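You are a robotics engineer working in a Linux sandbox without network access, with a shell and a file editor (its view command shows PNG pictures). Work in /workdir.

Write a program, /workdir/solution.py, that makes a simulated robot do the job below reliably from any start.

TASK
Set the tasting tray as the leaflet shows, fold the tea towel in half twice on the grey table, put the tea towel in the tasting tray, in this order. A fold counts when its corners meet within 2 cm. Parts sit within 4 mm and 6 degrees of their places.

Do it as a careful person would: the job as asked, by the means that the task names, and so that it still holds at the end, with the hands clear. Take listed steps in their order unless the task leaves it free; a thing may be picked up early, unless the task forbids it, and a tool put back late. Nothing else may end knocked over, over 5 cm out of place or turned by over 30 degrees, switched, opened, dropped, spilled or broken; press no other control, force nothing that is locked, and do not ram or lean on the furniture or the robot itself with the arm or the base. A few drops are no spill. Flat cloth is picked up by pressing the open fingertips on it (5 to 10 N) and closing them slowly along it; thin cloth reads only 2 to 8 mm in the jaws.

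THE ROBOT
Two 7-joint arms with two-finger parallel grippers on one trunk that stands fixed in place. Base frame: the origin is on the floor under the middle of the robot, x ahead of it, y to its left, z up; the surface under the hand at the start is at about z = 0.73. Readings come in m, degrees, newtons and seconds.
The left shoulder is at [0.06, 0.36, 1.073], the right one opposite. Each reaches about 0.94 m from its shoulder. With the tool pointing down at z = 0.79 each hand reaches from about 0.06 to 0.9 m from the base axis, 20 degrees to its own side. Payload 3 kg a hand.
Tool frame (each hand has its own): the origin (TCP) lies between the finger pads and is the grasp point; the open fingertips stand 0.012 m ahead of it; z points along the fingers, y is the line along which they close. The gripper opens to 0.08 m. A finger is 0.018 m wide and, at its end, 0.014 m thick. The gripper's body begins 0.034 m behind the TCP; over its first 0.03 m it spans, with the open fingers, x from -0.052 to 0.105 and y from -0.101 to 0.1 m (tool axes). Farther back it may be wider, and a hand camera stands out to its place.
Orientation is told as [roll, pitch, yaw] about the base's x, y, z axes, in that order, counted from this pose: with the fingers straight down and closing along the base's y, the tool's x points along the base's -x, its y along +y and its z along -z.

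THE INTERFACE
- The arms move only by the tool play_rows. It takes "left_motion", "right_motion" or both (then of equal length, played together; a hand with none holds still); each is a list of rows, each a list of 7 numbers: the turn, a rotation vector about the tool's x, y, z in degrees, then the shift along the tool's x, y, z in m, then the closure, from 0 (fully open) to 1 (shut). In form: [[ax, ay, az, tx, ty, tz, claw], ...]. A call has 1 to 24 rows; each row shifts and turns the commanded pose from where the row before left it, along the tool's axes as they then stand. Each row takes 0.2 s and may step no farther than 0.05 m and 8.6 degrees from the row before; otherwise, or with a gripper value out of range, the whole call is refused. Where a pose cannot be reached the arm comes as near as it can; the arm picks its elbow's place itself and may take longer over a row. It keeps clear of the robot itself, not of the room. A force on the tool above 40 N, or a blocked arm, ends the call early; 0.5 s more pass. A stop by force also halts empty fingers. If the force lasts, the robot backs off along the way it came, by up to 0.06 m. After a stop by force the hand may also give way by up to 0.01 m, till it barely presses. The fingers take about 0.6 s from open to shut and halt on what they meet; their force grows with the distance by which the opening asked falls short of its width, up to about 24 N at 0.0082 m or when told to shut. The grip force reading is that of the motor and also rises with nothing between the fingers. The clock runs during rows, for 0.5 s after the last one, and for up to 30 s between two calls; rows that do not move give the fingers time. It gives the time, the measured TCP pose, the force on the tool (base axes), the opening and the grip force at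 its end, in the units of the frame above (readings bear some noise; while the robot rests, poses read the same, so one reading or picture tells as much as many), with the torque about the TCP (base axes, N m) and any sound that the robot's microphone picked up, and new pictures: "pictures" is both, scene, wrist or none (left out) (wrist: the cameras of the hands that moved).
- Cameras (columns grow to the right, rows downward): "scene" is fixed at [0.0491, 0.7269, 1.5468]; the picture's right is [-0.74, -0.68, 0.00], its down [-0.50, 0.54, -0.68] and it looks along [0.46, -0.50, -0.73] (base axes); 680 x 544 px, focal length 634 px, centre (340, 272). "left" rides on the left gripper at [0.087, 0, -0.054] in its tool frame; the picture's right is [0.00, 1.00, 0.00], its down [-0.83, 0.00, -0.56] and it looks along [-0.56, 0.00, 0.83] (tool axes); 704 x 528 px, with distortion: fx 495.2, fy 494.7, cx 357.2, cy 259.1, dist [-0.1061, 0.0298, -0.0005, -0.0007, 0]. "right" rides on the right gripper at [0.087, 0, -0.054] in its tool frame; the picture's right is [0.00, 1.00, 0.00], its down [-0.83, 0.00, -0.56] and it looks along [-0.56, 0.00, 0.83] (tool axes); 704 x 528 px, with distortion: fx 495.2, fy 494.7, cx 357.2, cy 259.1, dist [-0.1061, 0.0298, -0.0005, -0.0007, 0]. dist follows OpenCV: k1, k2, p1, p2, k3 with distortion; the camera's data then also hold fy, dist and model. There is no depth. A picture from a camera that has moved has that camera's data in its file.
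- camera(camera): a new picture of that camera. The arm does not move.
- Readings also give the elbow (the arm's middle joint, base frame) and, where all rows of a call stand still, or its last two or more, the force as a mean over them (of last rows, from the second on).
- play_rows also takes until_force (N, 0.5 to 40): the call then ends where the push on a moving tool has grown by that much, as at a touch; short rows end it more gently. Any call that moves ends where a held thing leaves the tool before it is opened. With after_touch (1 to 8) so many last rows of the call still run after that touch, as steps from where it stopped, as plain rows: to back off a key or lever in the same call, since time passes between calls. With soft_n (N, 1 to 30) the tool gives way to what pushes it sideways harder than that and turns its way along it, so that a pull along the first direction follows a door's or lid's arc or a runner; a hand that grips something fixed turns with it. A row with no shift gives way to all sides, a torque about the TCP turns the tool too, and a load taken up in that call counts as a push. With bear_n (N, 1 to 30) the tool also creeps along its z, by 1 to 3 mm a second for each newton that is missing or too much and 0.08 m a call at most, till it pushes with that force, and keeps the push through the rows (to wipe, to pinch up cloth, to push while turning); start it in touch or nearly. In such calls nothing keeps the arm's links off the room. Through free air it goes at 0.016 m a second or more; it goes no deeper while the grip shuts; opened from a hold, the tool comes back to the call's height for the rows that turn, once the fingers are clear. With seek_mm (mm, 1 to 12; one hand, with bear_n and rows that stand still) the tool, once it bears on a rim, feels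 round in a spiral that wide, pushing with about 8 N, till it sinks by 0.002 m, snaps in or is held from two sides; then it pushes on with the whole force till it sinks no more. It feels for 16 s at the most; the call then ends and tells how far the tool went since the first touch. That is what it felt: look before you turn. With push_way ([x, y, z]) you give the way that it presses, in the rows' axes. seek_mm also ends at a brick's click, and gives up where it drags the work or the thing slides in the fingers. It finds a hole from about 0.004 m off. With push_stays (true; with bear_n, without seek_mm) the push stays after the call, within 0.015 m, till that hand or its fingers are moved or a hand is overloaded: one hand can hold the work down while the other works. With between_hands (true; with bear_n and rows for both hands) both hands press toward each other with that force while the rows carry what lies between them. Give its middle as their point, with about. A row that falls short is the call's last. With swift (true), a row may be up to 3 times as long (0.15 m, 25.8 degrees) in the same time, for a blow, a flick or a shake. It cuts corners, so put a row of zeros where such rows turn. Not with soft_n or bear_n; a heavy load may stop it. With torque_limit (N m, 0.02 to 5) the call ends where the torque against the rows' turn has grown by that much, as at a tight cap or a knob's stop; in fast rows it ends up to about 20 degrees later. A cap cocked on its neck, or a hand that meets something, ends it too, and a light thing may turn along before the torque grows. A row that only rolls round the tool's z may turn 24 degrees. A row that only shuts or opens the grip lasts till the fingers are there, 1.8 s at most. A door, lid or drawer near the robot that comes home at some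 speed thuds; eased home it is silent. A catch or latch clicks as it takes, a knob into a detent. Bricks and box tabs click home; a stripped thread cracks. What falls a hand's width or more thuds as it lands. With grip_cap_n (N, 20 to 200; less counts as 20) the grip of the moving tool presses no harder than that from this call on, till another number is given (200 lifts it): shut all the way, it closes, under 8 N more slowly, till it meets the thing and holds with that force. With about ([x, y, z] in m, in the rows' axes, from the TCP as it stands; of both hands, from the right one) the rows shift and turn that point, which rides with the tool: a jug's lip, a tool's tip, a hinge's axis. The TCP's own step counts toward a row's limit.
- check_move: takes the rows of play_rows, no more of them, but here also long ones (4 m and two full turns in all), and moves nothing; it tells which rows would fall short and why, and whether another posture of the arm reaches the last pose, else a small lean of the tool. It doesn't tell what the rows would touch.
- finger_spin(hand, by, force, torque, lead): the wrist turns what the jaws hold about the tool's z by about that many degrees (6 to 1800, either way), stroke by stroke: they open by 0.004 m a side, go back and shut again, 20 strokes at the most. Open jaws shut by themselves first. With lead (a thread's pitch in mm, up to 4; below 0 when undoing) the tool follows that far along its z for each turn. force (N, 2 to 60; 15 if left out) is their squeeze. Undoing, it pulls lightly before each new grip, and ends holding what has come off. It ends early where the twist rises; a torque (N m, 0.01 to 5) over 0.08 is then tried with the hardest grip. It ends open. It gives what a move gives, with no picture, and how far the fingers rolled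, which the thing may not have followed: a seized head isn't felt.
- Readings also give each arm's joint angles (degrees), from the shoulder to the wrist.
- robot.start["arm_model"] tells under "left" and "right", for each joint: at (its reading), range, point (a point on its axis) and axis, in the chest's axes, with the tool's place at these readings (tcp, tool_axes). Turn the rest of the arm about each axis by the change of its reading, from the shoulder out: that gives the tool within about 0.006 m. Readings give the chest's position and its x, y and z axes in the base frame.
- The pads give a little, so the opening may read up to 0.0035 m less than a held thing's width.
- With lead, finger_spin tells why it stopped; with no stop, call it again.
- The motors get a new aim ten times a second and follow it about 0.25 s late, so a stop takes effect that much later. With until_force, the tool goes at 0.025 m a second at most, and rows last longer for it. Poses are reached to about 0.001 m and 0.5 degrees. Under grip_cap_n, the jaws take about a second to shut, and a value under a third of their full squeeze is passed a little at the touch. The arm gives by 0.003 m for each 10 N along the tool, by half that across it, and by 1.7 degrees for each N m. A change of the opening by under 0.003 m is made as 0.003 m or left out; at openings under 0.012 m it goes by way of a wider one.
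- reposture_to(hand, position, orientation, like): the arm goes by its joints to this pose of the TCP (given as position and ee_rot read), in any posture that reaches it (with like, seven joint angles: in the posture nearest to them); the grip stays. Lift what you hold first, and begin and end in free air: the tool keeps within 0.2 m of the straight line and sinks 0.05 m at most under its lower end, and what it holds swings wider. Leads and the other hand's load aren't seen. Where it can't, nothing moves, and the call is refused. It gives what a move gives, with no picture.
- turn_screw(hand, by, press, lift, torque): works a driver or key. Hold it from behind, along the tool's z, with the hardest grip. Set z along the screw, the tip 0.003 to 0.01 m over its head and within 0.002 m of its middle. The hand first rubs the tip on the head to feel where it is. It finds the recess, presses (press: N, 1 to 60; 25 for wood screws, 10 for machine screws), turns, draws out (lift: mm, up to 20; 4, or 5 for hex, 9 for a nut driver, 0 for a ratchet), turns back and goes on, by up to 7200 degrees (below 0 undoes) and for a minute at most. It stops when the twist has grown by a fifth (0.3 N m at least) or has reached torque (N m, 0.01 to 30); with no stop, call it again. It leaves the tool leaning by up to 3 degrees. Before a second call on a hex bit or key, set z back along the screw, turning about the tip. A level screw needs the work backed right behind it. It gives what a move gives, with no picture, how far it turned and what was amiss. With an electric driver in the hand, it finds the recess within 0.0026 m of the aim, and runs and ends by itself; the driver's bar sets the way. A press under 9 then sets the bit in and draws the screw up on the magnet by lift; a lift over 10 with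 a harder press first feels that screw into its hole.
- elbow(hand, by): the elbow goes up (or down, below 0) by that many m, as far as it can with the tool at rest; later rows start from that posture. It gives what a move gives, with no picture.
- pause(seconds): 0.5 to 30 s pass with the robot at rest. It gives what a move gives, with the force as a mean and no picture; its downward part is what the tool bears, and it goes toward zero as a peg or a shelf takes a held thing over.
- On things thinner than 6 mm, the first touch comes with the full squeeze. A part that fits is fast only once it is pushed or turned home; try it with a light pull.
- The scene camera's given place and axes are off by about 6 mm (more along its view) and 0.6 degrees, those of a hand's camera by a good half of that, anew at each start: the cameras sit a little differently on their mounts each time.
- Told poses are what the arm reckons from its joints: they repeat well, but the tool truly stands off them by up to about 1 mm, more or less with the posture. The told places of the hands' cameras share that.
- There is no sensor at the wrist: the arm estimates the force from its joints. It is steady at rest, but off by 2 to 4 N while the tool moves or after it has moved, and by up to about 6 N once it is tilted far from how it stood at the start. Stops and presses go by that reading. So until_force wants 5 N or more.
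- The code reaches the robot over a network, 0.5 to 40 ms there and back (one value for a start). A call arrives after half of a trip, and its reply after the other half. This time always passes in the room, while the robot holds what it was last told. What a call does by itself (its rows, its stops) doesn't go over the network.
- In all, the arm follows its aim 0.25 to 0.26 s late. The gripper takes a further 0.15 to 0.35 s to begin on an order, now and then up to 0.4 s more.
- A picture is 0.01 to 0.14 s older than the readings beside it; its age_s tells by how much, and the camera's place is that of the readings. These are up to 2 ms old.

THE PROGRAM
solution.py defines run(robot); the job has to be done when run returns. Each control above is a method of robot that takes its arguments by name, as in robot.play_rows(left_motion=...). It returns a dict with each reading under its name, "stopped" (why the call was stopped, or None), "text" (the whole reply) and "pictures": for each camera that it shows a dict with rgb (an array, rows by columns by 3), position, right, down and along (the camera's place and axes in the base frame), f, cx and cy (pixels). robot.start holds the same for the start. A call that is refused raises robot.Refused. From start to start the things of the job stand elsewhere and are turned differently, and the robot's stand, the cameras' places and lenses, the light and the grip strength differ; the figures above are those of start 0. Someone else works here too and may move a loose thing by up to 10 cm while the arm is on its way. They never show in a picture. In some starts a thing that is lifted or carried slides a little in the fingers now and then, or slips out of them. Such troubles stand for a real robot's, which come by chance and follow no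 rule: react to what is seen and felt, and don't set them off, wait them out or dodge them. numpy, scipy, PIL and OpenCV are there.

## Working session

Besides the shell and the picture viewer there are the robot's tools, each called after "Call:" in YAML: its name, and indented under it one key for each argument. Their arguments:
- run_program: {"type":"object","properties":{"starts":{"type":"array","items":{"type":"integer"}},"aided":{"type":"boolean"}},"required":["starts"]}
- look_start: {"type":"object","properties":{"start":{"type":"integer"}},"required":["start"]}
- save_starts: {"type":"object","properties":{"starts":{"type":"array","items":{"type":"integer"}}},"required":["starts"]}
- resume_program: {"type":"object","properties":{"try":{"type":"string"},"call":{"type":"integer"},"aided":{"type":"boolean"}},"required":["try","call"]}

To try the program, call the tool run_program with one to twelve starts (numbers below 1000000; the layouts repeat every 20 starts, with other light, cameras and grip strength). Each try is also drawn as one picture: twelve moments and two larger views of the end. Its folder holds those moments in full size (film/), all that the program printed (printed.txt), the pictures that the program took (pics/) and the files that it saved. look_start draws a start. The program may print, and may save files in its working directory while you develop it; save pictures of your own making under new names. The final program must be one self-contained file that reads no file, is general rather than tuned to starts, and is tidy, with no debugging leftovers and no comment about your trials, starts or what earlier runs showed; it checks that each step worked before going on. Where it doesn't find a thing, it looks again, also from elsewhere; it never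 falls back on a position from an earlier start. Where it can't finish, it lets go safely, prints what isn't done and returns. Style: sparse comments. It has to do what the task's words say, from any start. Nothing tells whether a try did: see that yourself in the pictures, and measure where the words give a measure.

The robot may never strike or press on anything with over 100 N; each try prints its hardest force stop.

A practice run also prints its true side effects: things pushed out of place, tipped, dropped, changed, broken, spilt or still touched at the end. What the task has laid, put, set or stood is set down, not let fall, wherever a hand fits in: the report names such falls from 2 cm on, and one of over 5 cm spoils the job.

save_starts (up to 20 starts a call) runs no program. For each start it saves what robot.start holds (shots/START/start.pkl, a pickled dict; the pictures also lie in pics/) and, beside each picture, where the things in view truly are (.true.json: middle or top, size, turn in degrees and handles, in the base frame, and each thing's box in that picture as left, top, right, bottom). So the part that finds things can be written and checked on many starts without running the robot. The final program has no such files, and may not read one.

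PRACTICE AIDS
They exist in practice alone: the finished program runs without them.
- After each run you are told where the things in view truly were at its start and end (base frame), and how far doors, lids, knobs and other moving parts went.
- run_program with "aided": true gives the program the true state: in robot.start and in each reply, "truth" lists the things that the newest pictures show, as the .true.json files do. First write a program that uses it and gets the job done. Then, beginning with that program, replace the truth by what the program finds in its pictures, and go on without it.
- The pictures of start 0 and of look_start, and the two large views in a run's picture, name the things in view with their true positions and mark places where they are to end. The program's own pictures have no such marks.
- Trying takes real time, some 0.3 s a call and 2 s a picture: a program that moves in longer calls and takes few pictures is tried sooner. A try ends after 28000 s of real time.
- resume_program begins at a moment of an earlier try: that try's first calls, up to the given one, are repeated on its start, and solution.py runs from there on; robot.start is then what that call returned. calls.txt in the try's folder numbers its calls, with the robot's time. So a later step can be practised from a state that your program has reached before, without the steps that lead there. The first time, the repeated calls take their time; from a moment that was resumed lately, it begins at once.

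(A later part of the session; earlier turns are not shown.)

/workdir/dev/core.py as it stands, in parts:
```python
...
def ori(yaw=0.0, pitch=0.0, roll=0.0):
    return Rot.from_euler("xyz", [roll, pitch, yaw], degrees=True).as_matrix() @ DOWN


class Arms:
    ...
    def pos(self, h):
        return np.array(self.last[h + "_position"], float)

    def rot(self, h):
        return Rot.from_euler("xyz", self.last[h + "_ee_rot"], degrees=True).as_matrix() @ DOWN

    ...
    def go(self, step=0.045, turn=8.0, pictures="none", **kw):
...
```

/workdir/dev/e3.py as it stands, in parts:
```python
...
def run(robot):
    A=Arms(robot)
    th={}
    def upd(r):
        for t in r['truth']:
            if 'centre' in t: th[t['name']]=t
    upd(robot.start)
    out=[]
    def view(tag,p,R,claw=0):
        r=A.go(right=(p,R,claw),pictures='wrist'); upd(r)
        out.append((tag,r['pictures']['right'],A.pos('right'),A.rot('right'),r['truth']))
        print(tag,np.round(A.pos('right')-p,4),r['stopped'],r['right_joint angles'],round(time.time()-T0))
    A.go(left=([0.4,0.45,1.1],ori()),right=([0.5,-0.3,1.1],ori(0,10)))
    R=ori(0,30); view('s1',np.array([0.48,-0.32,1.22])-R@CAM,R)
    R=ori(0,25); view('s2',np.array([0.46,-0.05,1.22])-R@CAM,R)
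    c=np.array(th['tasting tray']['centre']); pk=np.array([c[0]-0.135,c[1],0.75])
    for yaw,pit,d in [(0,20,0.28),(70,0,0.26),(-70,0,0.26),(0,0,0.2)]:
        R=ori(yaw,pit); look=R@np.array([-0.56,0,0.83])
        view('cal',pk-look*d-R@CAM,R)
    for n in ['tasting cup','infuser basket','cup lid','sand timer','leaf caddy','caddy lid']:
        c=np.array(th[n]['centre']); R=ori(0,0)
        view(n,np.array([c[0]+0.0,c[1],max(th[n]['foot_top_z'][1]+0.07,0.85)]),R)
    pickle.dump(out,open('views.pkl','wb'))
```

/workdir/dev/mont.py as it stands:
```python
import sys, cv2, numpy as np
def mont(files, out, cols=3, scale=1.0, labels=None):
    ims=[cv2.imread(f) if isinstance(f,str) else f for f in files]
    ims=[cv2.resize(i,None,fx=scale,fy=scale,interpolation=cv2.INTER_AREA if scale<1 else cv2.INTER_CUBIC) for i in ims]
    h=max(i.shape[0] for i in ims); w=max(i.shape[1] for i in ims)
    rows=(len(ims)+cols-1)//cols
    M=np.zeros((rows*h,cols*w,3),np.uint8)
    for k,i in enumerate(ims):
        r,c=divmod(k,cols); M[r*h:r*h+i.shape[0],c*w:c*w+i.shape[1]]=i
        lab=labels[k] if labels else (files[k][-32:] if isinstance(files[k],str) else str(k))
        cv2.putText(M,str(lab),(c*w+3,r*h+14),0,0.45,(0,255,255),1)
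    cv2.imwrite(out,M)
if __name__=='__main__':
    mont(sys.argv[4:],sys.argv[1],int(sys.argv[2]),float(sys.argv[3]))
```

View /workdir/view/a.png

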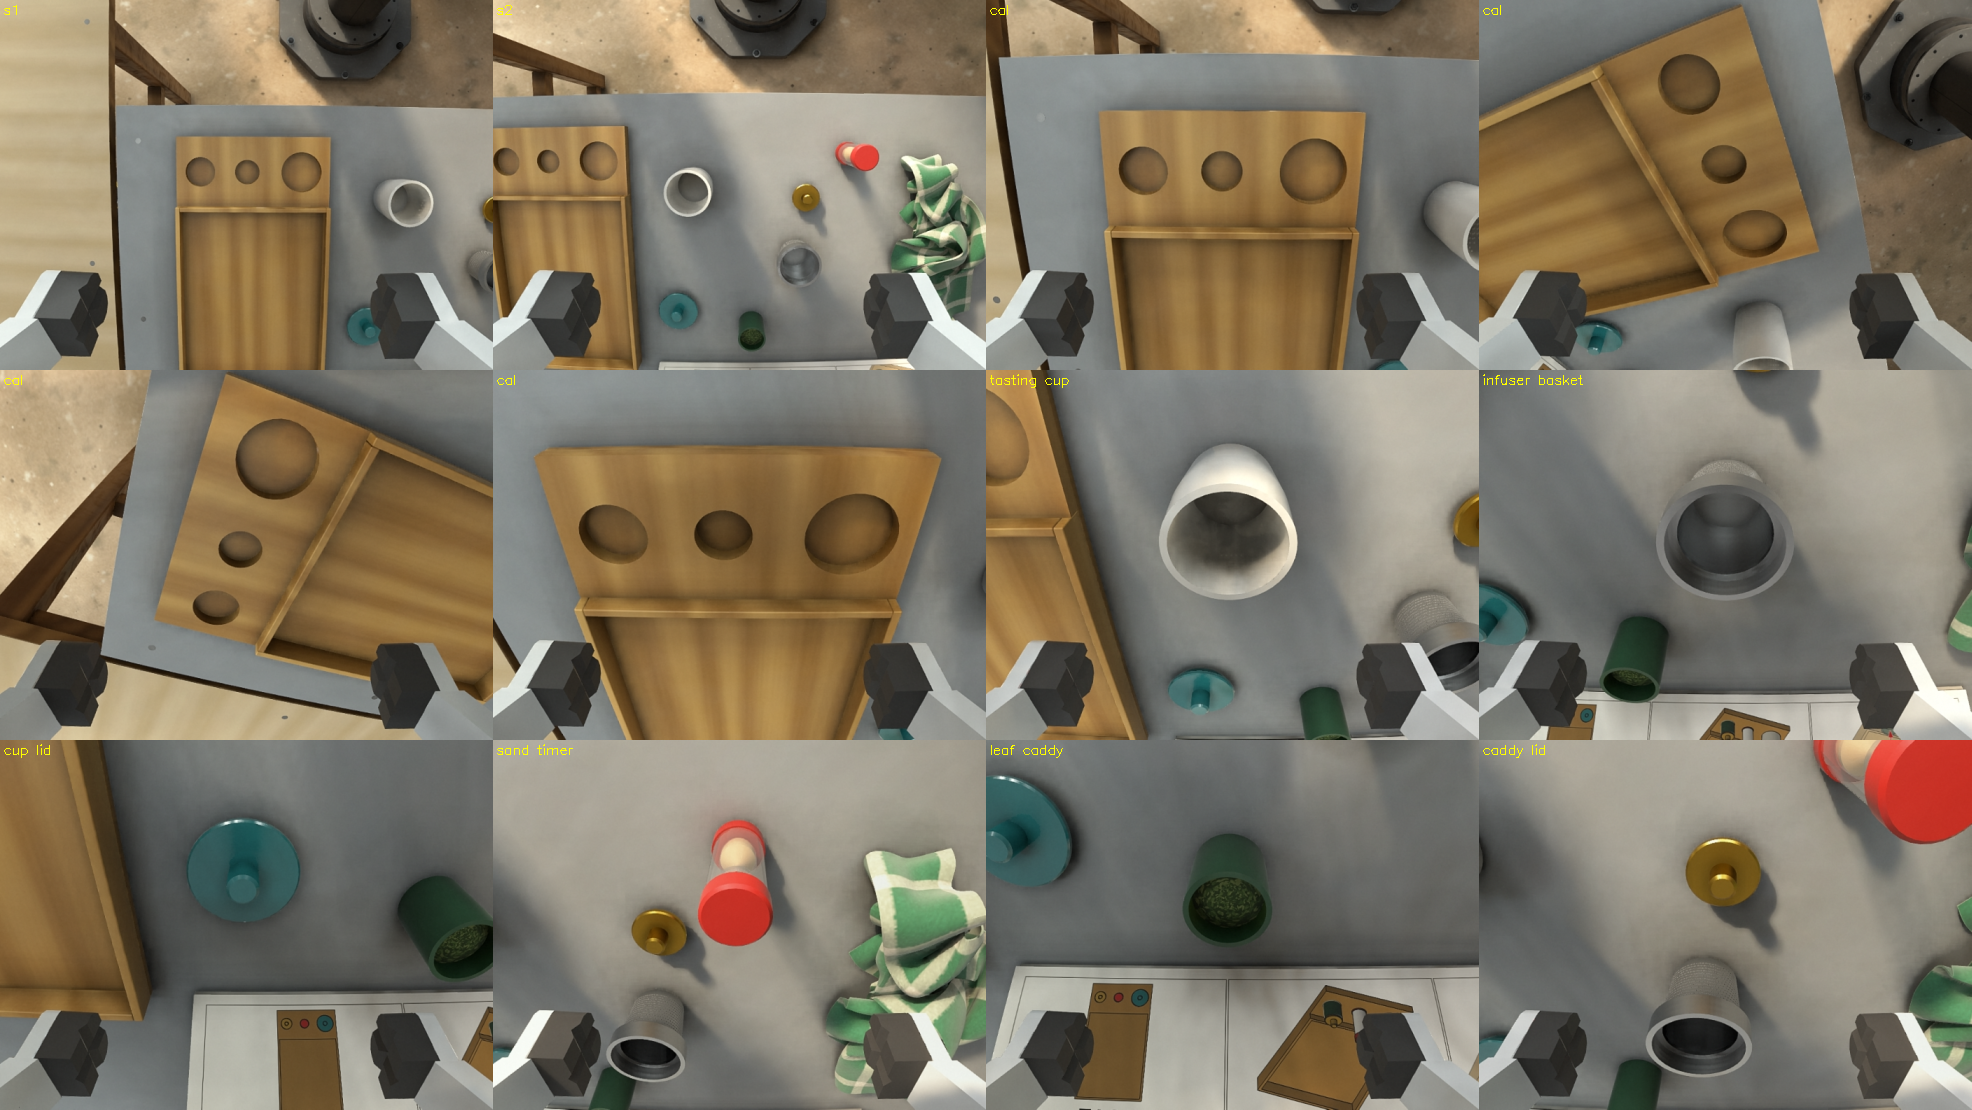

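```bash
cd /workdir; cat > dev/vis0.py <<'E'
import cv2, numpy as np
from scipy.spatial.transform import Rotation as Rot
from scipy.optimize import least_squares
from scipy import ndimage as ndi
class View:
    def __init__(s,pic,fix=np.zeros(6)):
        s.pic=pic; s.rgb=pic['rgb']
        s.R0=np.array([pic['right'],pic['down'],pic['along']],float).T
        s.R0=Rot.from_matrix(s.R0).as_matrix()
        s.p0=np.array(pic['position'],float)
        s.f=np.array([pic['f'],pic.get('fy',pic['f'])]); s.c=np.array([pic['cx'],pic['cy']])
        s.k=np.array(pic.get('dist',np.zeros(5)),float)
        s.set(fix)
        s.log=np.log(cv2.GaussianBlur(s.rgb.astype(np.float32),(0,0),0.8)+6)
    def set(s,fix):
        s.p=s.p0+s.R0@fix[:3]; s.R=s.R0@Rot.from_rotvec(fix[3:]).as_matrix()
    def project(s,P):
        q=(P-s.p)@s.R; x=q[...,0]/q[...,2]; y=q[...,1]/q[...,2]; r2=x*x+y*y
        k1,k2,p1,p2,k3=s.k; g=1+r2*(k1+r2*(k2+r2*k3))
        return np.stack([x*g+2*p1*x*y+p2*(r2+2*x*x),y*g+p1*(r2+2*y*y)+2*p2*x*y],-1)*s.f+s.c
    def rays(s,uv):
        K=np.array([[s.f[0],0,s.c[0]],[0,s.f[1],s.c[1]],[0,0,1]])
        n=cv2.undistortPoints(np.asarray(uv,float).reshape(-1,1,2),K,s.k).reshape(-1,2)
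        return np.c_[n,np.ones(len(n))]@s.R.T
    def onplane(s,uv,z):
        d=s.rays(uv); return s.p+d*((z-s.p[2])/d[:,2])[:,None]
def sample(img,uv):
    return cv2.remap(img,uv[...,0].astype(np.float32),uv[...,1].astype(np.float32),cv2.INTER_LINEAR,borderMode=cv2.BORDER_REPLICATE)
def edges(v,c,r,span,sign,n=72):
    a=np.linspace(0,2*np.pi,n,endpoint=False); u=np.c_[np.cos(a),np.sin(a),0*a]
    t=np.linspace(-span,span,41)
    uv=v.project(c+u[:,None]*(r+t)[None,:,None])
    g=np.gradient(sample(v.log,uv).mean(2),axis=1)*sign
    k=g.argmax(1); ok=(k>0)&(k<40)&(uv[:,20,0]>3)&(uv[:,20,0]<700)&(uv[:,20,1]>3)&(uv[:,20,1]<380)
    return uv[np.arange(n),k][ok]
E
python3 - <<'E'
import pickle,sys,cv2,numpy as np
sys.path.insert(0,'dev')
from vis0 import *
np.set_printoptions(precision=2,suppress=True,linewidth=200)
for s in range(11):
    D=pickle.load(open(f'runs/004_start{s}/views.pkl','rb'))
    c=[t for t in D[0][4] if t['name']=='tasting tray' and 'centre' in t][0]['centre']
    V=[View(d[1]) for d in D[:6] if d[0] in('cal','s1')]
    x=np.r_[np.zeros(6),c[0]-0.135,c[1]+0.065,c[0]-0.135,c[1]-0.008,c[0]-0.135,c[1]-0.073,0.748,0.027,0.0167,0.020]
    for span in [0.008,0.004,0.002,0.0015]:
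        for v in V: v.set(x[:6])
        E=[(v,i,edges(v,np.r_[x[6+2*i:8+2*i],x[12]],x[13+i],span,1)) for v in V for i in range(3)]
        E=[e for e in E if len(e[2])]
        def res(x):
            for v in V: v.set(x[:6])
            o=[(np.linalg.norm(v.onplane(uv,x[12])[:,:2]-x[6+2*i:8+2*i],axis=1)-x[13+i])/0.0003 for v,i,uv in E]
            return np.r_[np.concatenate(o),x[:3]/0.003*2,x[3:6]/0.005*2]
        f=least_squares(res,x,loss='soft_l1',x_scale=0.001); x=f.x
    print(s,'t',x[:3]*1e3,'r',np.degrees(x[3:6]),'pk',(x[6:12]-np.tile(c[:2],3))*1e3,'z,r',x[12:]*1e3,'med',np.median(np.abs(f.fun))*0.3)
E
```

```text
0 t [-1.64 -4.13  0.1 ] r [-0.42 -0.15  1.45] pk [-134.25   66.1  -135.8    -8.24 -137.03  -72.28] z,r [743.75  27.42  16.6   20.09] med 0.21868702073778515
1 t [ 2.   -3.95 -4.2 ] r [-0.12  0.17 -0.1 ] pk [-138.86   66.99 -138.37   -6.58 -138.01  -70.29] z,r [746.27  27.    16.29  19.79] med 0.13702921830003115
2 t [ 1.48 -3.18  3.98] r [ 0.04  0.25 -0.54] pk [-137.29   67.33 -136.66   -6.61 -136.12  -70.67] z,r [743.55  27.17  16.44  19.94] med 0.14313168199879372
3 t [ 0.88  2.55 -4.81] r [ 0.25 -0.04 -0.41] pk [-136.57   65.6  -136.44   -8.3  -136.34  -72.18] z,r [747.52  27.16  16.47  19.99] med 0.1267404517038169
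4 t [-1.72 22.71 52.49] r [ 4.33  0.65 -1.41] pk [-134.34   50.37 -131.7    -4.53 -133.54  -54.46] z,r [761.03  17.41  11.59  13.52] med 0.679894341998463
5 t [3.61 3.78 3.71] r [ 0.03 -0.18 -0.11] pk [-136.24   66.88 -136.26   -6.95 -136.25  -70.83] z,r [746.94  27.21  16.52  20.03] med 0.10661876905344177
6 t [0.34 2.94 3.52] r [-0.01 -0.01 -0.08] pk [-138.04   65.64 -137.89   -8.11 -137.79  -71.92] z,r [747.72  27.11  16.4   19.9 ] med 0.13582790746724008
7 t [ 3.51 -1.63 -7.69] r [-0.15 -0.59 -0.22] pk [-137.03   66.84 -137.25   -6.71 -137.4   -70.46] z,r [745.06  27.06  16.44  19.91] med 0.18504286466252892
8 t [ 4.62 -1.89  0.46] r [ 0.07 -0.04  0.25] pk [-136.64   65.98 -136.64   -8.03 -136.65  -72.01] z,r [745.58  27.22  16.52  20.02] med 0.13384508149470384
9 t [ 1.01  2.57 -6.01] r [-0.34  0.06 -0.32] pk [-137.34   66.46 -137.68   -7.51 -137.92  -71.49] z,r [746.57  27.13  16.42  19.93] med 0.1664854112372327
10 t [ 1.44 -0.95 -0.11] r [ 0.18 -0.12 -0.13] pk [-138.82   65.1  -138.44   -8.85 -138.03  -72.72] z,r [747.47  27.25  16.55  20.02] med 0.09968959932779749
```

```bash
cd /workdir; cat > dev/e4.py <<'E'
import pickle
CAM=np.array([0.087,0,-0.054])
T0=time.time()
def run(robot):
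    A=Arms(robot)
    th={}
    def upd(r):
        for t in r['truth']:
            if 'centre' in t: th[t['name']]=t
    upd(robot.start)
    out=[]
    log=open('log.txt','w')
    def view(tag,h):
        r=robot.camera(camera=h); upd(r)
        out.append((tag,r['pictures'][h],A.pos('right'),A.rot('right'),A.last['right_gripper_width'],r['truth']))
    Rl=ori(-90,-56)
    A.go(left=([0.5,0.3,1.1],ori(-45,-20)),right=([0.5,-0.05,1.08],ori(0,0)))
    A.go(left=(np.array([0.5,0.3,1.12])-Rl@CAM,Rl))
    view('hand0','left')
    A.go(right=([0.5,-0.05,1.08],ori(90,0)))
    view('hand90','left')
    A.go(right=([0.5,-0.05,1.08],ori(0,0)),left=(np.array([0.5,0.2,1.05])-Rl@CAM+[0,0.05,0],Rl))
    for n,dz,w in [('tasting cup',0.008,0.08),('sand timer',0.012,0.05),('infuser basket',0.002,0.08),('leaf caddy',0.006,0.06),('cup lid',0.001,0.04),('caddy lid',0.001,0.04)]:
        c=np.array(th[n]['centre']); top=th[n]['foot_top_z'][1]; R=ori(0,0)
        g=np.array([c[0],c[1],top-dz])
        A.go(right=([c[0],c[1],0.9],R,1-w/0.08))
        A.go(right=(g,R),step=0.025)
        A.go(right=(g,R,1)); 
        print(n,A.last['right_gripper_width'],A.last['right_grip_force'],A.last['right_contact_force'],A.last['stopped'],file=log)
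        view(n+' grip','right')
        A.go(right=([c[0],c[1],0.9],R),step=0.03)
        A.go(right=([0.5,0.05,1.05],ori(0,0)))
        view(n,'left')
        A.go(right=([c[0],c[1],0.9],R))
        A.go(right=(g,R),step=0.025)
        A.go(right=(g,R,1-w/0.08))
        A.go(right=([c[0],c[1],0.9],R),step=0.03)
    pickle.dump(out,open('views.pkl','wb'))
E
cat dev/core.py dev/e4.py > solution.py
```

```text
(no output)
```

Call:
run_program:
  starts: [3]
  aided: true

```text
start 3: the program ran to its end; ended at 94 s after 72 calls; force stops 1, the hardest at 58 N; side effects: none; picture: runs/005_start3/film.png
truly, at the start (base frame, m): tasting cup middle [0.478, -0.13, 0.763], turned -100.0 degrees; infuser basket middle [0.587, -0.091, 0.757], turned 41.0 degrees; cup lid middle [0.709, 0.056, 0.743], turned 77.0 degrees; sand timer middle [0.71, -0.126, 0.772], turned -134.0 degrees; leaf caddy middle [0.485, -0.044, 0.753], turned -141.0 degrees; caddy lid middle [0.51, 0.06, 0.742], turned -75.0 degrees; tea towel middle [0.586, 0.281, 0.752], its own corners [[0.465, 0.27, 0.732], [0.576, 0.24, 0.731], [0.716, 0.368, 0.732], [0.685, 0.277, 0.766]], 19% lying open; grey table top [0.68, 0.015, 0.73], turned -90.0 degrees; tasting tray top [0.643, -0.315, 0.736], turned -90.0 degrees; tasting tray middle [0.595, -0.315, 0.744], turned -90.0 degrees; tasting tray leaflet middle [0.868, 0.018, 0.863], turned -90.0 degrees
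truly, at the end (base frame, m): tasting cup middle [0.478, -0.13, 0.763], turned -101.0 degrees; infuser basket middle [0.587, -0.09, 0.757], turned 41.0 degrees; cup lid middle [0.71, 0.057, 0.743], turned 77.0 degrees; sand timer middle [0.709, -0.127, 0.772], turned -135.0 degrees; leaf caddy middle [0.486, -0.044, 0.753], turned -141.0 degrees; caddy lid middle [0.511, 0.056, 0.742], turned -81.0 degrees; tea towel middle [0.586, 0.281, 0.752], its own corners [[0.465, 0.27, 0.732], [0.576, 0.24, 0.731], [0.716, 0.368, 0.732], [0.685, 0.277, 0.766]], 19% lying open; grey table top [0.68, 0.015, 0.73], turned -90.0 degrees; tasting tray top [0.643, -0.315, 0.736], turned -90.0 degrees; tasting tray leaflet middle [0.868, 0.018, 0.863], turned -90.0 degrees; tasting tray middle [0.595, -0.315, 0.744], turned -90.0 degrees
```

```bash
cd /workdir; cat runs/005_start3/log.txt; python3 - <<'E'
import pickle,sys,cv2
sys.path.insert(0,'dev')
from mont import mont
v=pickle.load(open('runs/005_start3/views.pkl','rb'))
mont([x[1]['rgb'][::-1,::-1,::-1].copy() for x in v],'view/a.png',4,0.7,[x[0] for x in v])
E
```

```text
tasting cup 0.0578 34.0 [-1.8, 0.2, -0.5] None
sand timer 0.0314 33.5 [1.7, -0.2, 0.4] None
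infuser basket 0.0584 34.2 [0.2, 0.6, -0.9] None
leaf caddy 0.0386 33.7 [-1.1, 1.1, -0.4] None
cup lid 0.0152 33.7 [-0.6, 1.1, -1.4] None
caddy lid 0.0129 34.3 [-0.8, 0.5, 1.6] None
```

View /workdir/view/a.png

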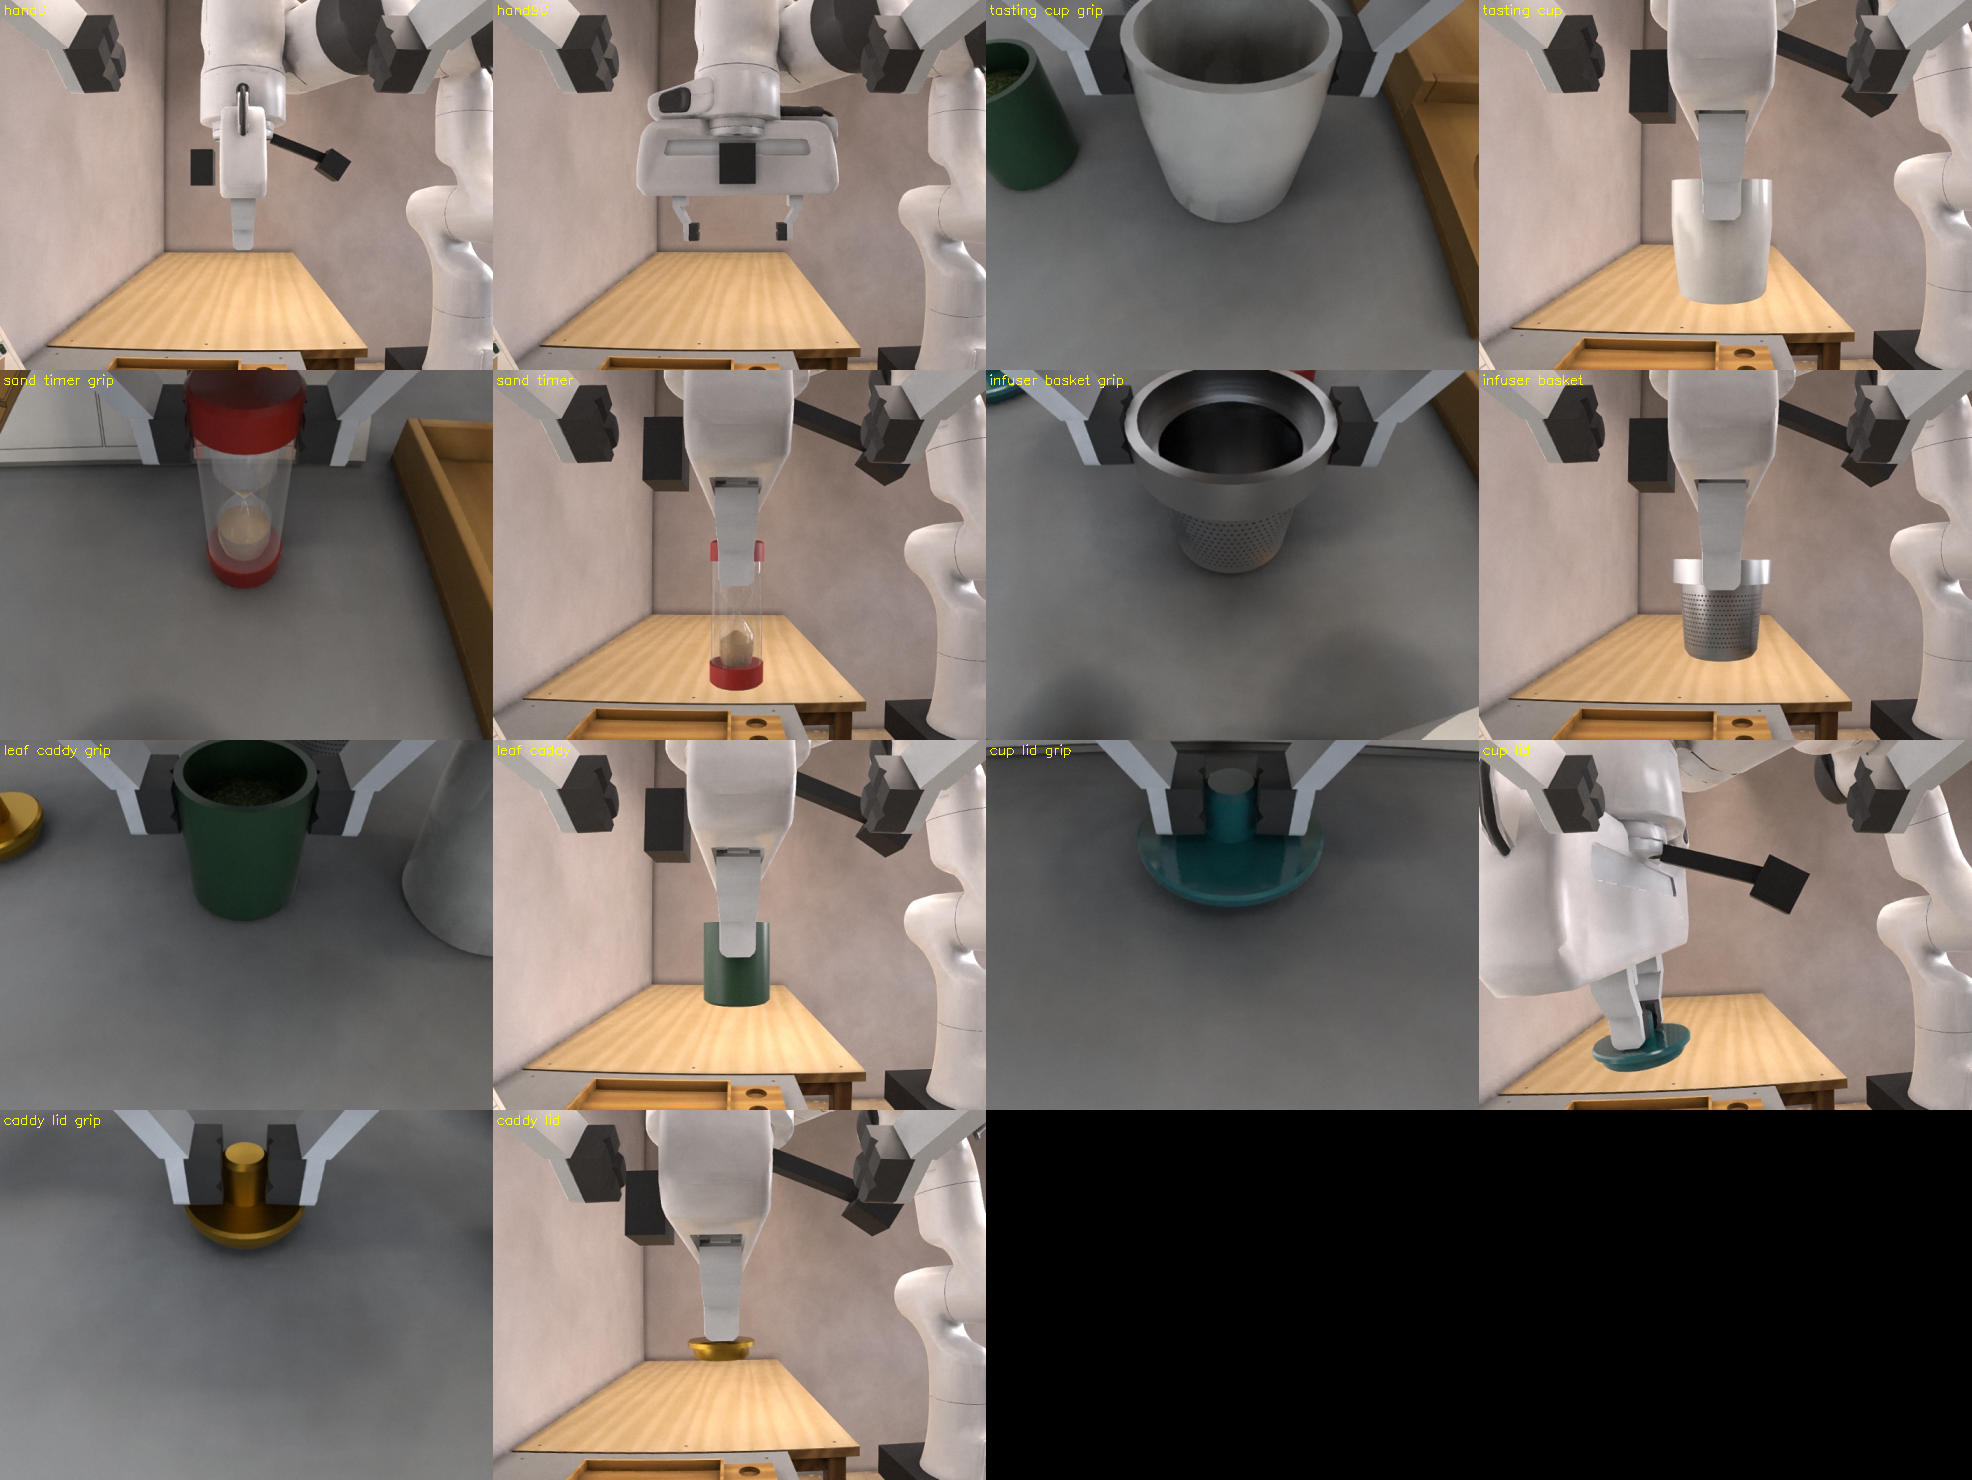

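```bash
cd /workdir; python3 - <<'E'
import pickle,sys,cv2
sys.path.insert(0,'dev')
from mont import mont
from vis0 import *
D=pickle.load(open('runs/005_start3/views.pkl','rb'))
def side(d,xr,zr,res,grid):
    v=View(d[1]); p=d[2]
    xs=np.arange(xr[0],xr[1],res); zs=np.arange(zr[1],zr[0],-res)
    X,Z=np.meshgrid(xs,zs); P=np.stack([p[0]+X,p[1]+0*X,p[2]+Z],-1)
    im=sample(v.rgb,v.project(P))[:,:,::-1].copy()
    for g in np.arange(-0.3,0.3,grid):
        c=int(round((g-xr[0])/res)); r=int(round((zr[1]-g)/res))
        cv2.line(im,(c,0),(c,12),(0,255,0),1); cv2.line(im,(0,r),(12,r),(0,255,0),1)
        cv2.putText(im,'%d'%round(g*1e3),(c-8,40),0,0.35,(0,255,0),1); cv2.putText(im,'%d'%round(g*1e3),(14,r+4),0,0.35,(0,255,0),1)
        for g2 in np.arange(-0.3,0.3,grid): cv2.circle(im,(c,int(round((zr[1]-g2)/res))),1,(255,0,0),-1)
    return im
a=[side(D[i],(-0.12,0.12),(-0.03,0.17),0.0003,0.02) for i in (0,1)]
mont(a,'view/a.png',2,1)
b=[side(d,(-0.04,0.04),(-0.08,0.03),0.0002,0.01) for d in D if d[0] in('tasting cup','sand timer','infuser basket','leaf caddy','caddy lid')]
mont(b,'view/b.png',5,1)
E
```

```text
(no output)
```

View /workdir/view/a.png

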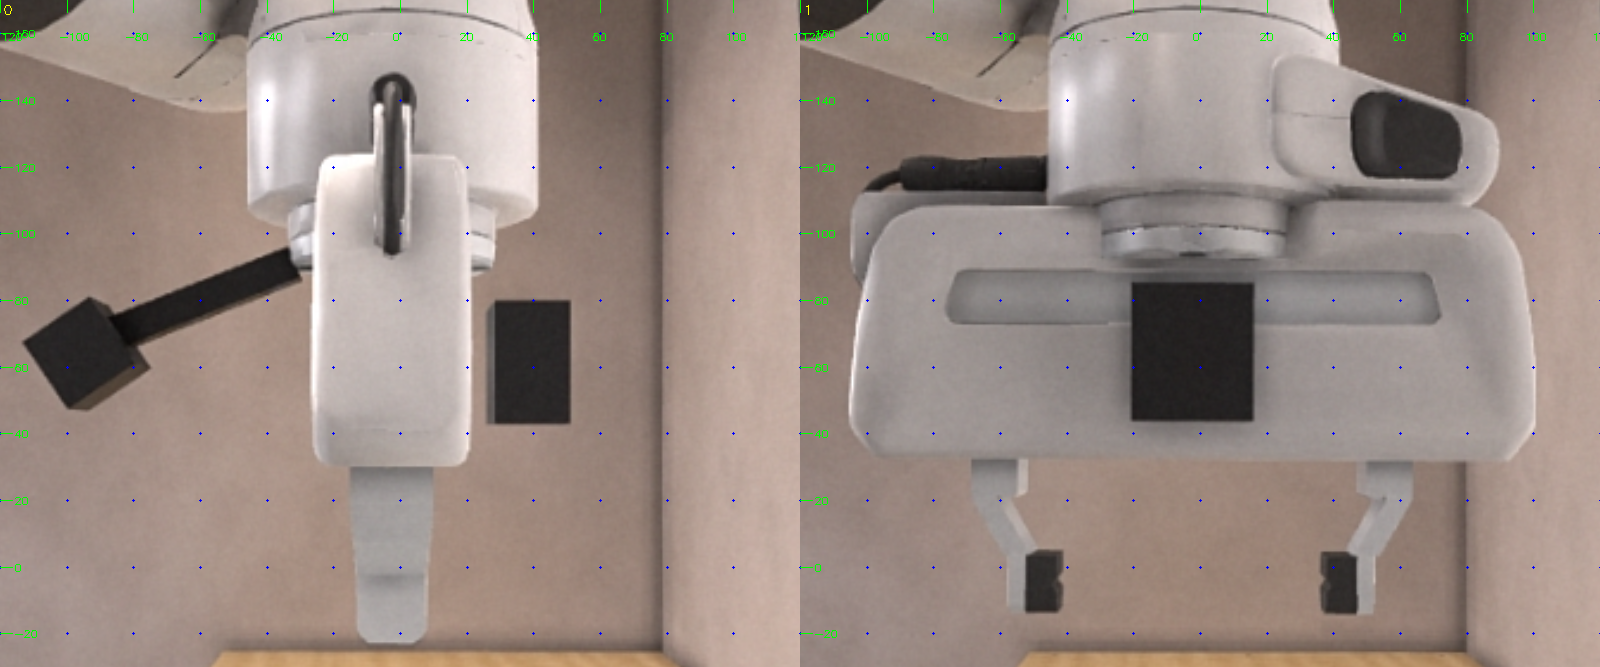

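View /workdir/view/b.png

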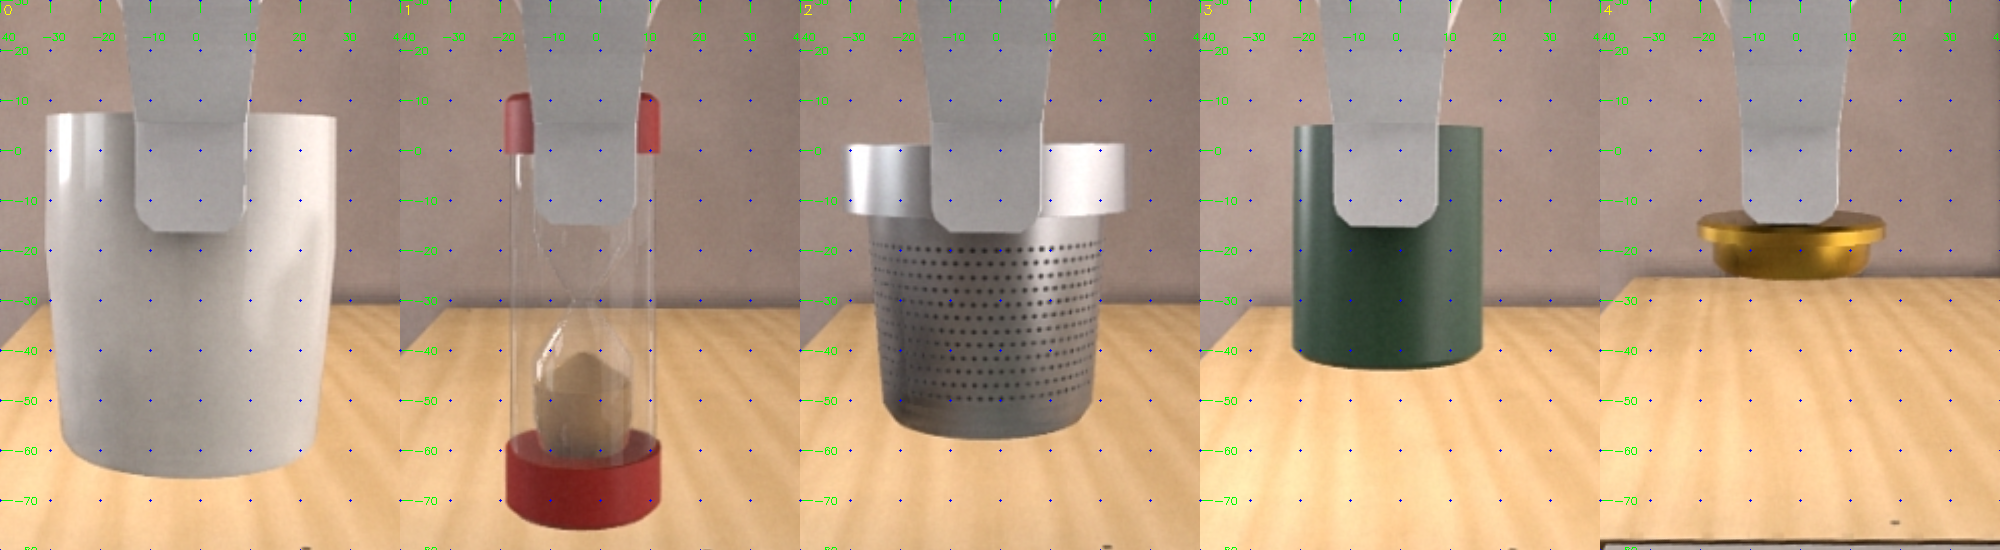

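```bash
cd /workdir
cat > dev/e5.py <<'E'
import pickle
def run(robot):
    A=Arms(robot)
    th={}
    def upd(r):
        for t in r['truth']:
            if 'centre' in t: th[t['name']]=t
    upd(robot.start)
    log=open('log.txt','w')
    def fine(p,R):
        for _ in range(3):
            A.go(right=(p,R),step=0.02)
            e=A.pos('right')-p
            print('    fine',np.round(e*1e3,1),file=log)
            if np.linalg.norm(e)<0.0003: break
    A.go(left=([0.4,0.45,1.1],ori()),right=([0.45,-0.15,1.08],ori(0,20)),pictures='wrist'); upd(A.last)
    tc=np.array(th['tasting tray']['centre'])
    lean=18 if tc[0]<0.5 else 0
    for n,dz,w,py,yaw in [('leaf caddy',0.004,0.06,-0.072,-60),('sand timer',0.003,0.05,-0.008,0)]:
        c=np.array(th[n]['centre']); top=th[n]['foot_top_z'][1]; R=ori(0,lean)
        g=np.array([c[0],c[1],top-dz])
        A.go(right=([c[0],c[1],0.9],R,1-w/0.08))
        A.go(right=(g,R),step=0.025); fine(g,R)
        A.go(right=(g,R,1),pictures='wrist'); 
        A.go(right=([c[0],c[1],0.92],R),step=0.03,pictures='wrist'); upd(A.last); print(th[n],file=log)
        R=ori(yaw,lean)
        q=np.array([tc[0]-0.137,tc[1]+py,g[2]+0.016])
        A.go(right=([q[0],q[1],0.92],R))
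        A.go(right=(q+[0,0,0.015],R),step=0.03,pictures='wrist'); upd(A.last); print(th[n],A.last['right_joint angles'],file=log)
        for ax in (0,1):
            for d in (-3,-2,-1,0,1,2,3):
                o=np.zeros(3); o[ax]=d*1e-3
                fine(q+o+[0,0,0.002],R)
                f0=np.array(A.last['right_contact_force'])
                A.go(right=(q+o-[0,0,0.003],R),step=0.0025)
                print(n,'xy'[ax],d,np.round((A.pos('right')-q)*1e3,1),np.round(np.array(A.last['right_contact_force'])-f0,1),A.last['stopped'],file=log)
                A.go(right=(A.pos('right')+[0,0,0.005],R),step=0.005)
        fine(q+[0,0,0.002],R)
        A.go(right=(q-[0,0,0.016],R),step=0.001,until_force=7)
        print(n,'floor',np.round((A.pos('right')-q)*1e3,1),A.last['right_contact_force'],A.last['stopped'],file=log)
        A.go(right=(A.pos('right'),R,1-w/0.08))
        A.go(right=([q[0],q[1],0.92],R),step=0.03,pictures='wrist');upd(A.last); print(th[n],file=log)
E
cat dev/core.py dev/e5.py > solution.py
```

```text
(no output)
```

Call:
run_program:
  starts: [3,11]
  aided: true

```text
start 3: the program ran to its end; ended at 156 s after 163 calls; force stops 0; side effects: none; picture: runs/006_start3/film.png
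truly, at the start (base frame, m): tasting cup middle [0.478, -0.13, 0.763], turned -100.0 degrees; infuser basket middle [0.587, -0.091, 0.757], turned 41.0 degrees; cup lid middle [0.709, 0.056, 0.743], turned 77.0 degrees; sand timer middle [0.71, -0.126, 0.772], turned -134.0 degrees; leaf caddy middle [0.485, -0.044, 0.753], turned -141.0 degrees; caddy lid middle [0.51, 0.06, 0.742], turned -75.0 degrees; tea towel middle [0.586, 0.281, 0.752], its own corners [[0.465, 0.27, 0.732], [0.576, 0.24, 0.731], [0.716, 0.368, 0.732], [0.685, 0.277, 0.766]], 19% lying open; grey table top [0.68, 0.015, 0.73], turned -90.0 degrees; tasting tray top [0.643, -0.315, 0.736], turned -90.0 degrees; tasting tray middle [0.595, -0.315, 0.744], turned -90.0 degrees; tasting tray leaflet middle [0.868, 0.018, 0.863], turned -90.0 degrees
truly, at the end (base frame, m): tasting cup middle [0.478, -0.13, 0.763], turned -100.0 degrees; infuser basket middle [0.587, -0.091, 0.757], turned 41.0 degrees; cup lid middle [0.709, 0.056, 0.743], turned 77.0 degrees; sand timer middle [0.457, -0.323, 0.778], turned -135.0 degrees; leaf caddy middle [0.457, -0.387, 0.759], turned 159.0 degrees; tea towel middle [0.586, 0.281, 0.752], its own corners [[0.465, 0.27, 0.732], [0.576, 0.24, 0.731], [0.716, 0.368, 0.732], [0.685, 0.277, 0.766]], 19% lying open; grey table top [0.68, 0.015, 0.73], turned -90.0 degrees; tasting tray top [0.642, -0.315, 0.736], turned -90.0 degrees; tasting tray middle [0.594, -0.315, 0.744], turned -90.0 degrees

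start 11: the program ran to its end; ended at 152 s after 160 calls; force stops 0; side effects: none; picture: runs/006_start11/film.png
truly, at the start (base frame, m): tasting cup middle [0.281, -0.102, 0.763], turned -152.0 degrees; infuser basket middle [0.488, -0.138, 0.757], turned 121.0 degrees; cup lid middle [0.531, 0.077, 0.743], turned -125.0 degrees; sand timer middle [0.563, -0.105, 0.772], turned -10.0 degrees; leaf caddy middle [0.389, -0.101, 0.753], turned -117.0 degrees; caddy lid middle [0.45, -0.015, 0.742], turned 41.0 degrees; tea towel middle [0.442, 0.195, 0.749], its own corners [[0.313, 0.163, 0.731], [0.407, 0.144, 0.731], [0.556, 0.292, 0.731], [0.484, 0.206, 0.755]], 19% lying open; grey table top [0.53, 0.015, 0.73], turned -90.0 degrees; tasting tray top [0.493, -0.315, 0.736], turned -90.0 degrees; tasting tray middle [0.445, -0.315, 0.744], turned -90.0 degrees; tasting tray leaflet middle [0.72, 0.02, 0.863], turned -91.0 degrees
truly, at the end (base frame, m): tasting cup middle [0.281, -0.102, 0.763], turned -152.0 degrees; infuser basket middle [0.488, -0.138, 0.757], turned 121.0 degrees; cup lid middle [0.531, 0.077, 0.743], turned -125.0 degrees; sand timer middle [0.308, -0.324, 0.778], turned -10.0 degrees; leaf caddy middle [0.309, -0.388, 0.759], turned -177.0 degrees; caddy lid middle [0.45, -0.015, 0.742], turned 41.0 degrees; tea towel middle [0.442, 0.195, 0.749], its own corners [[0.313, 0.163, 0.731], [0.407, 0.144, 0.731], [0.556, 0.292, 0.731], [0.484, 0.206, 0.755]], 19% lying open; grey table top [0.53, 0.015, 0.73], turned -90.0 degrees; tasting tray top [0.493, -0.315, 0.736], turned -90.0 degrees; tasting tray middle [0.445, -0.316, 0.744], turned -90.0 degrees
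```

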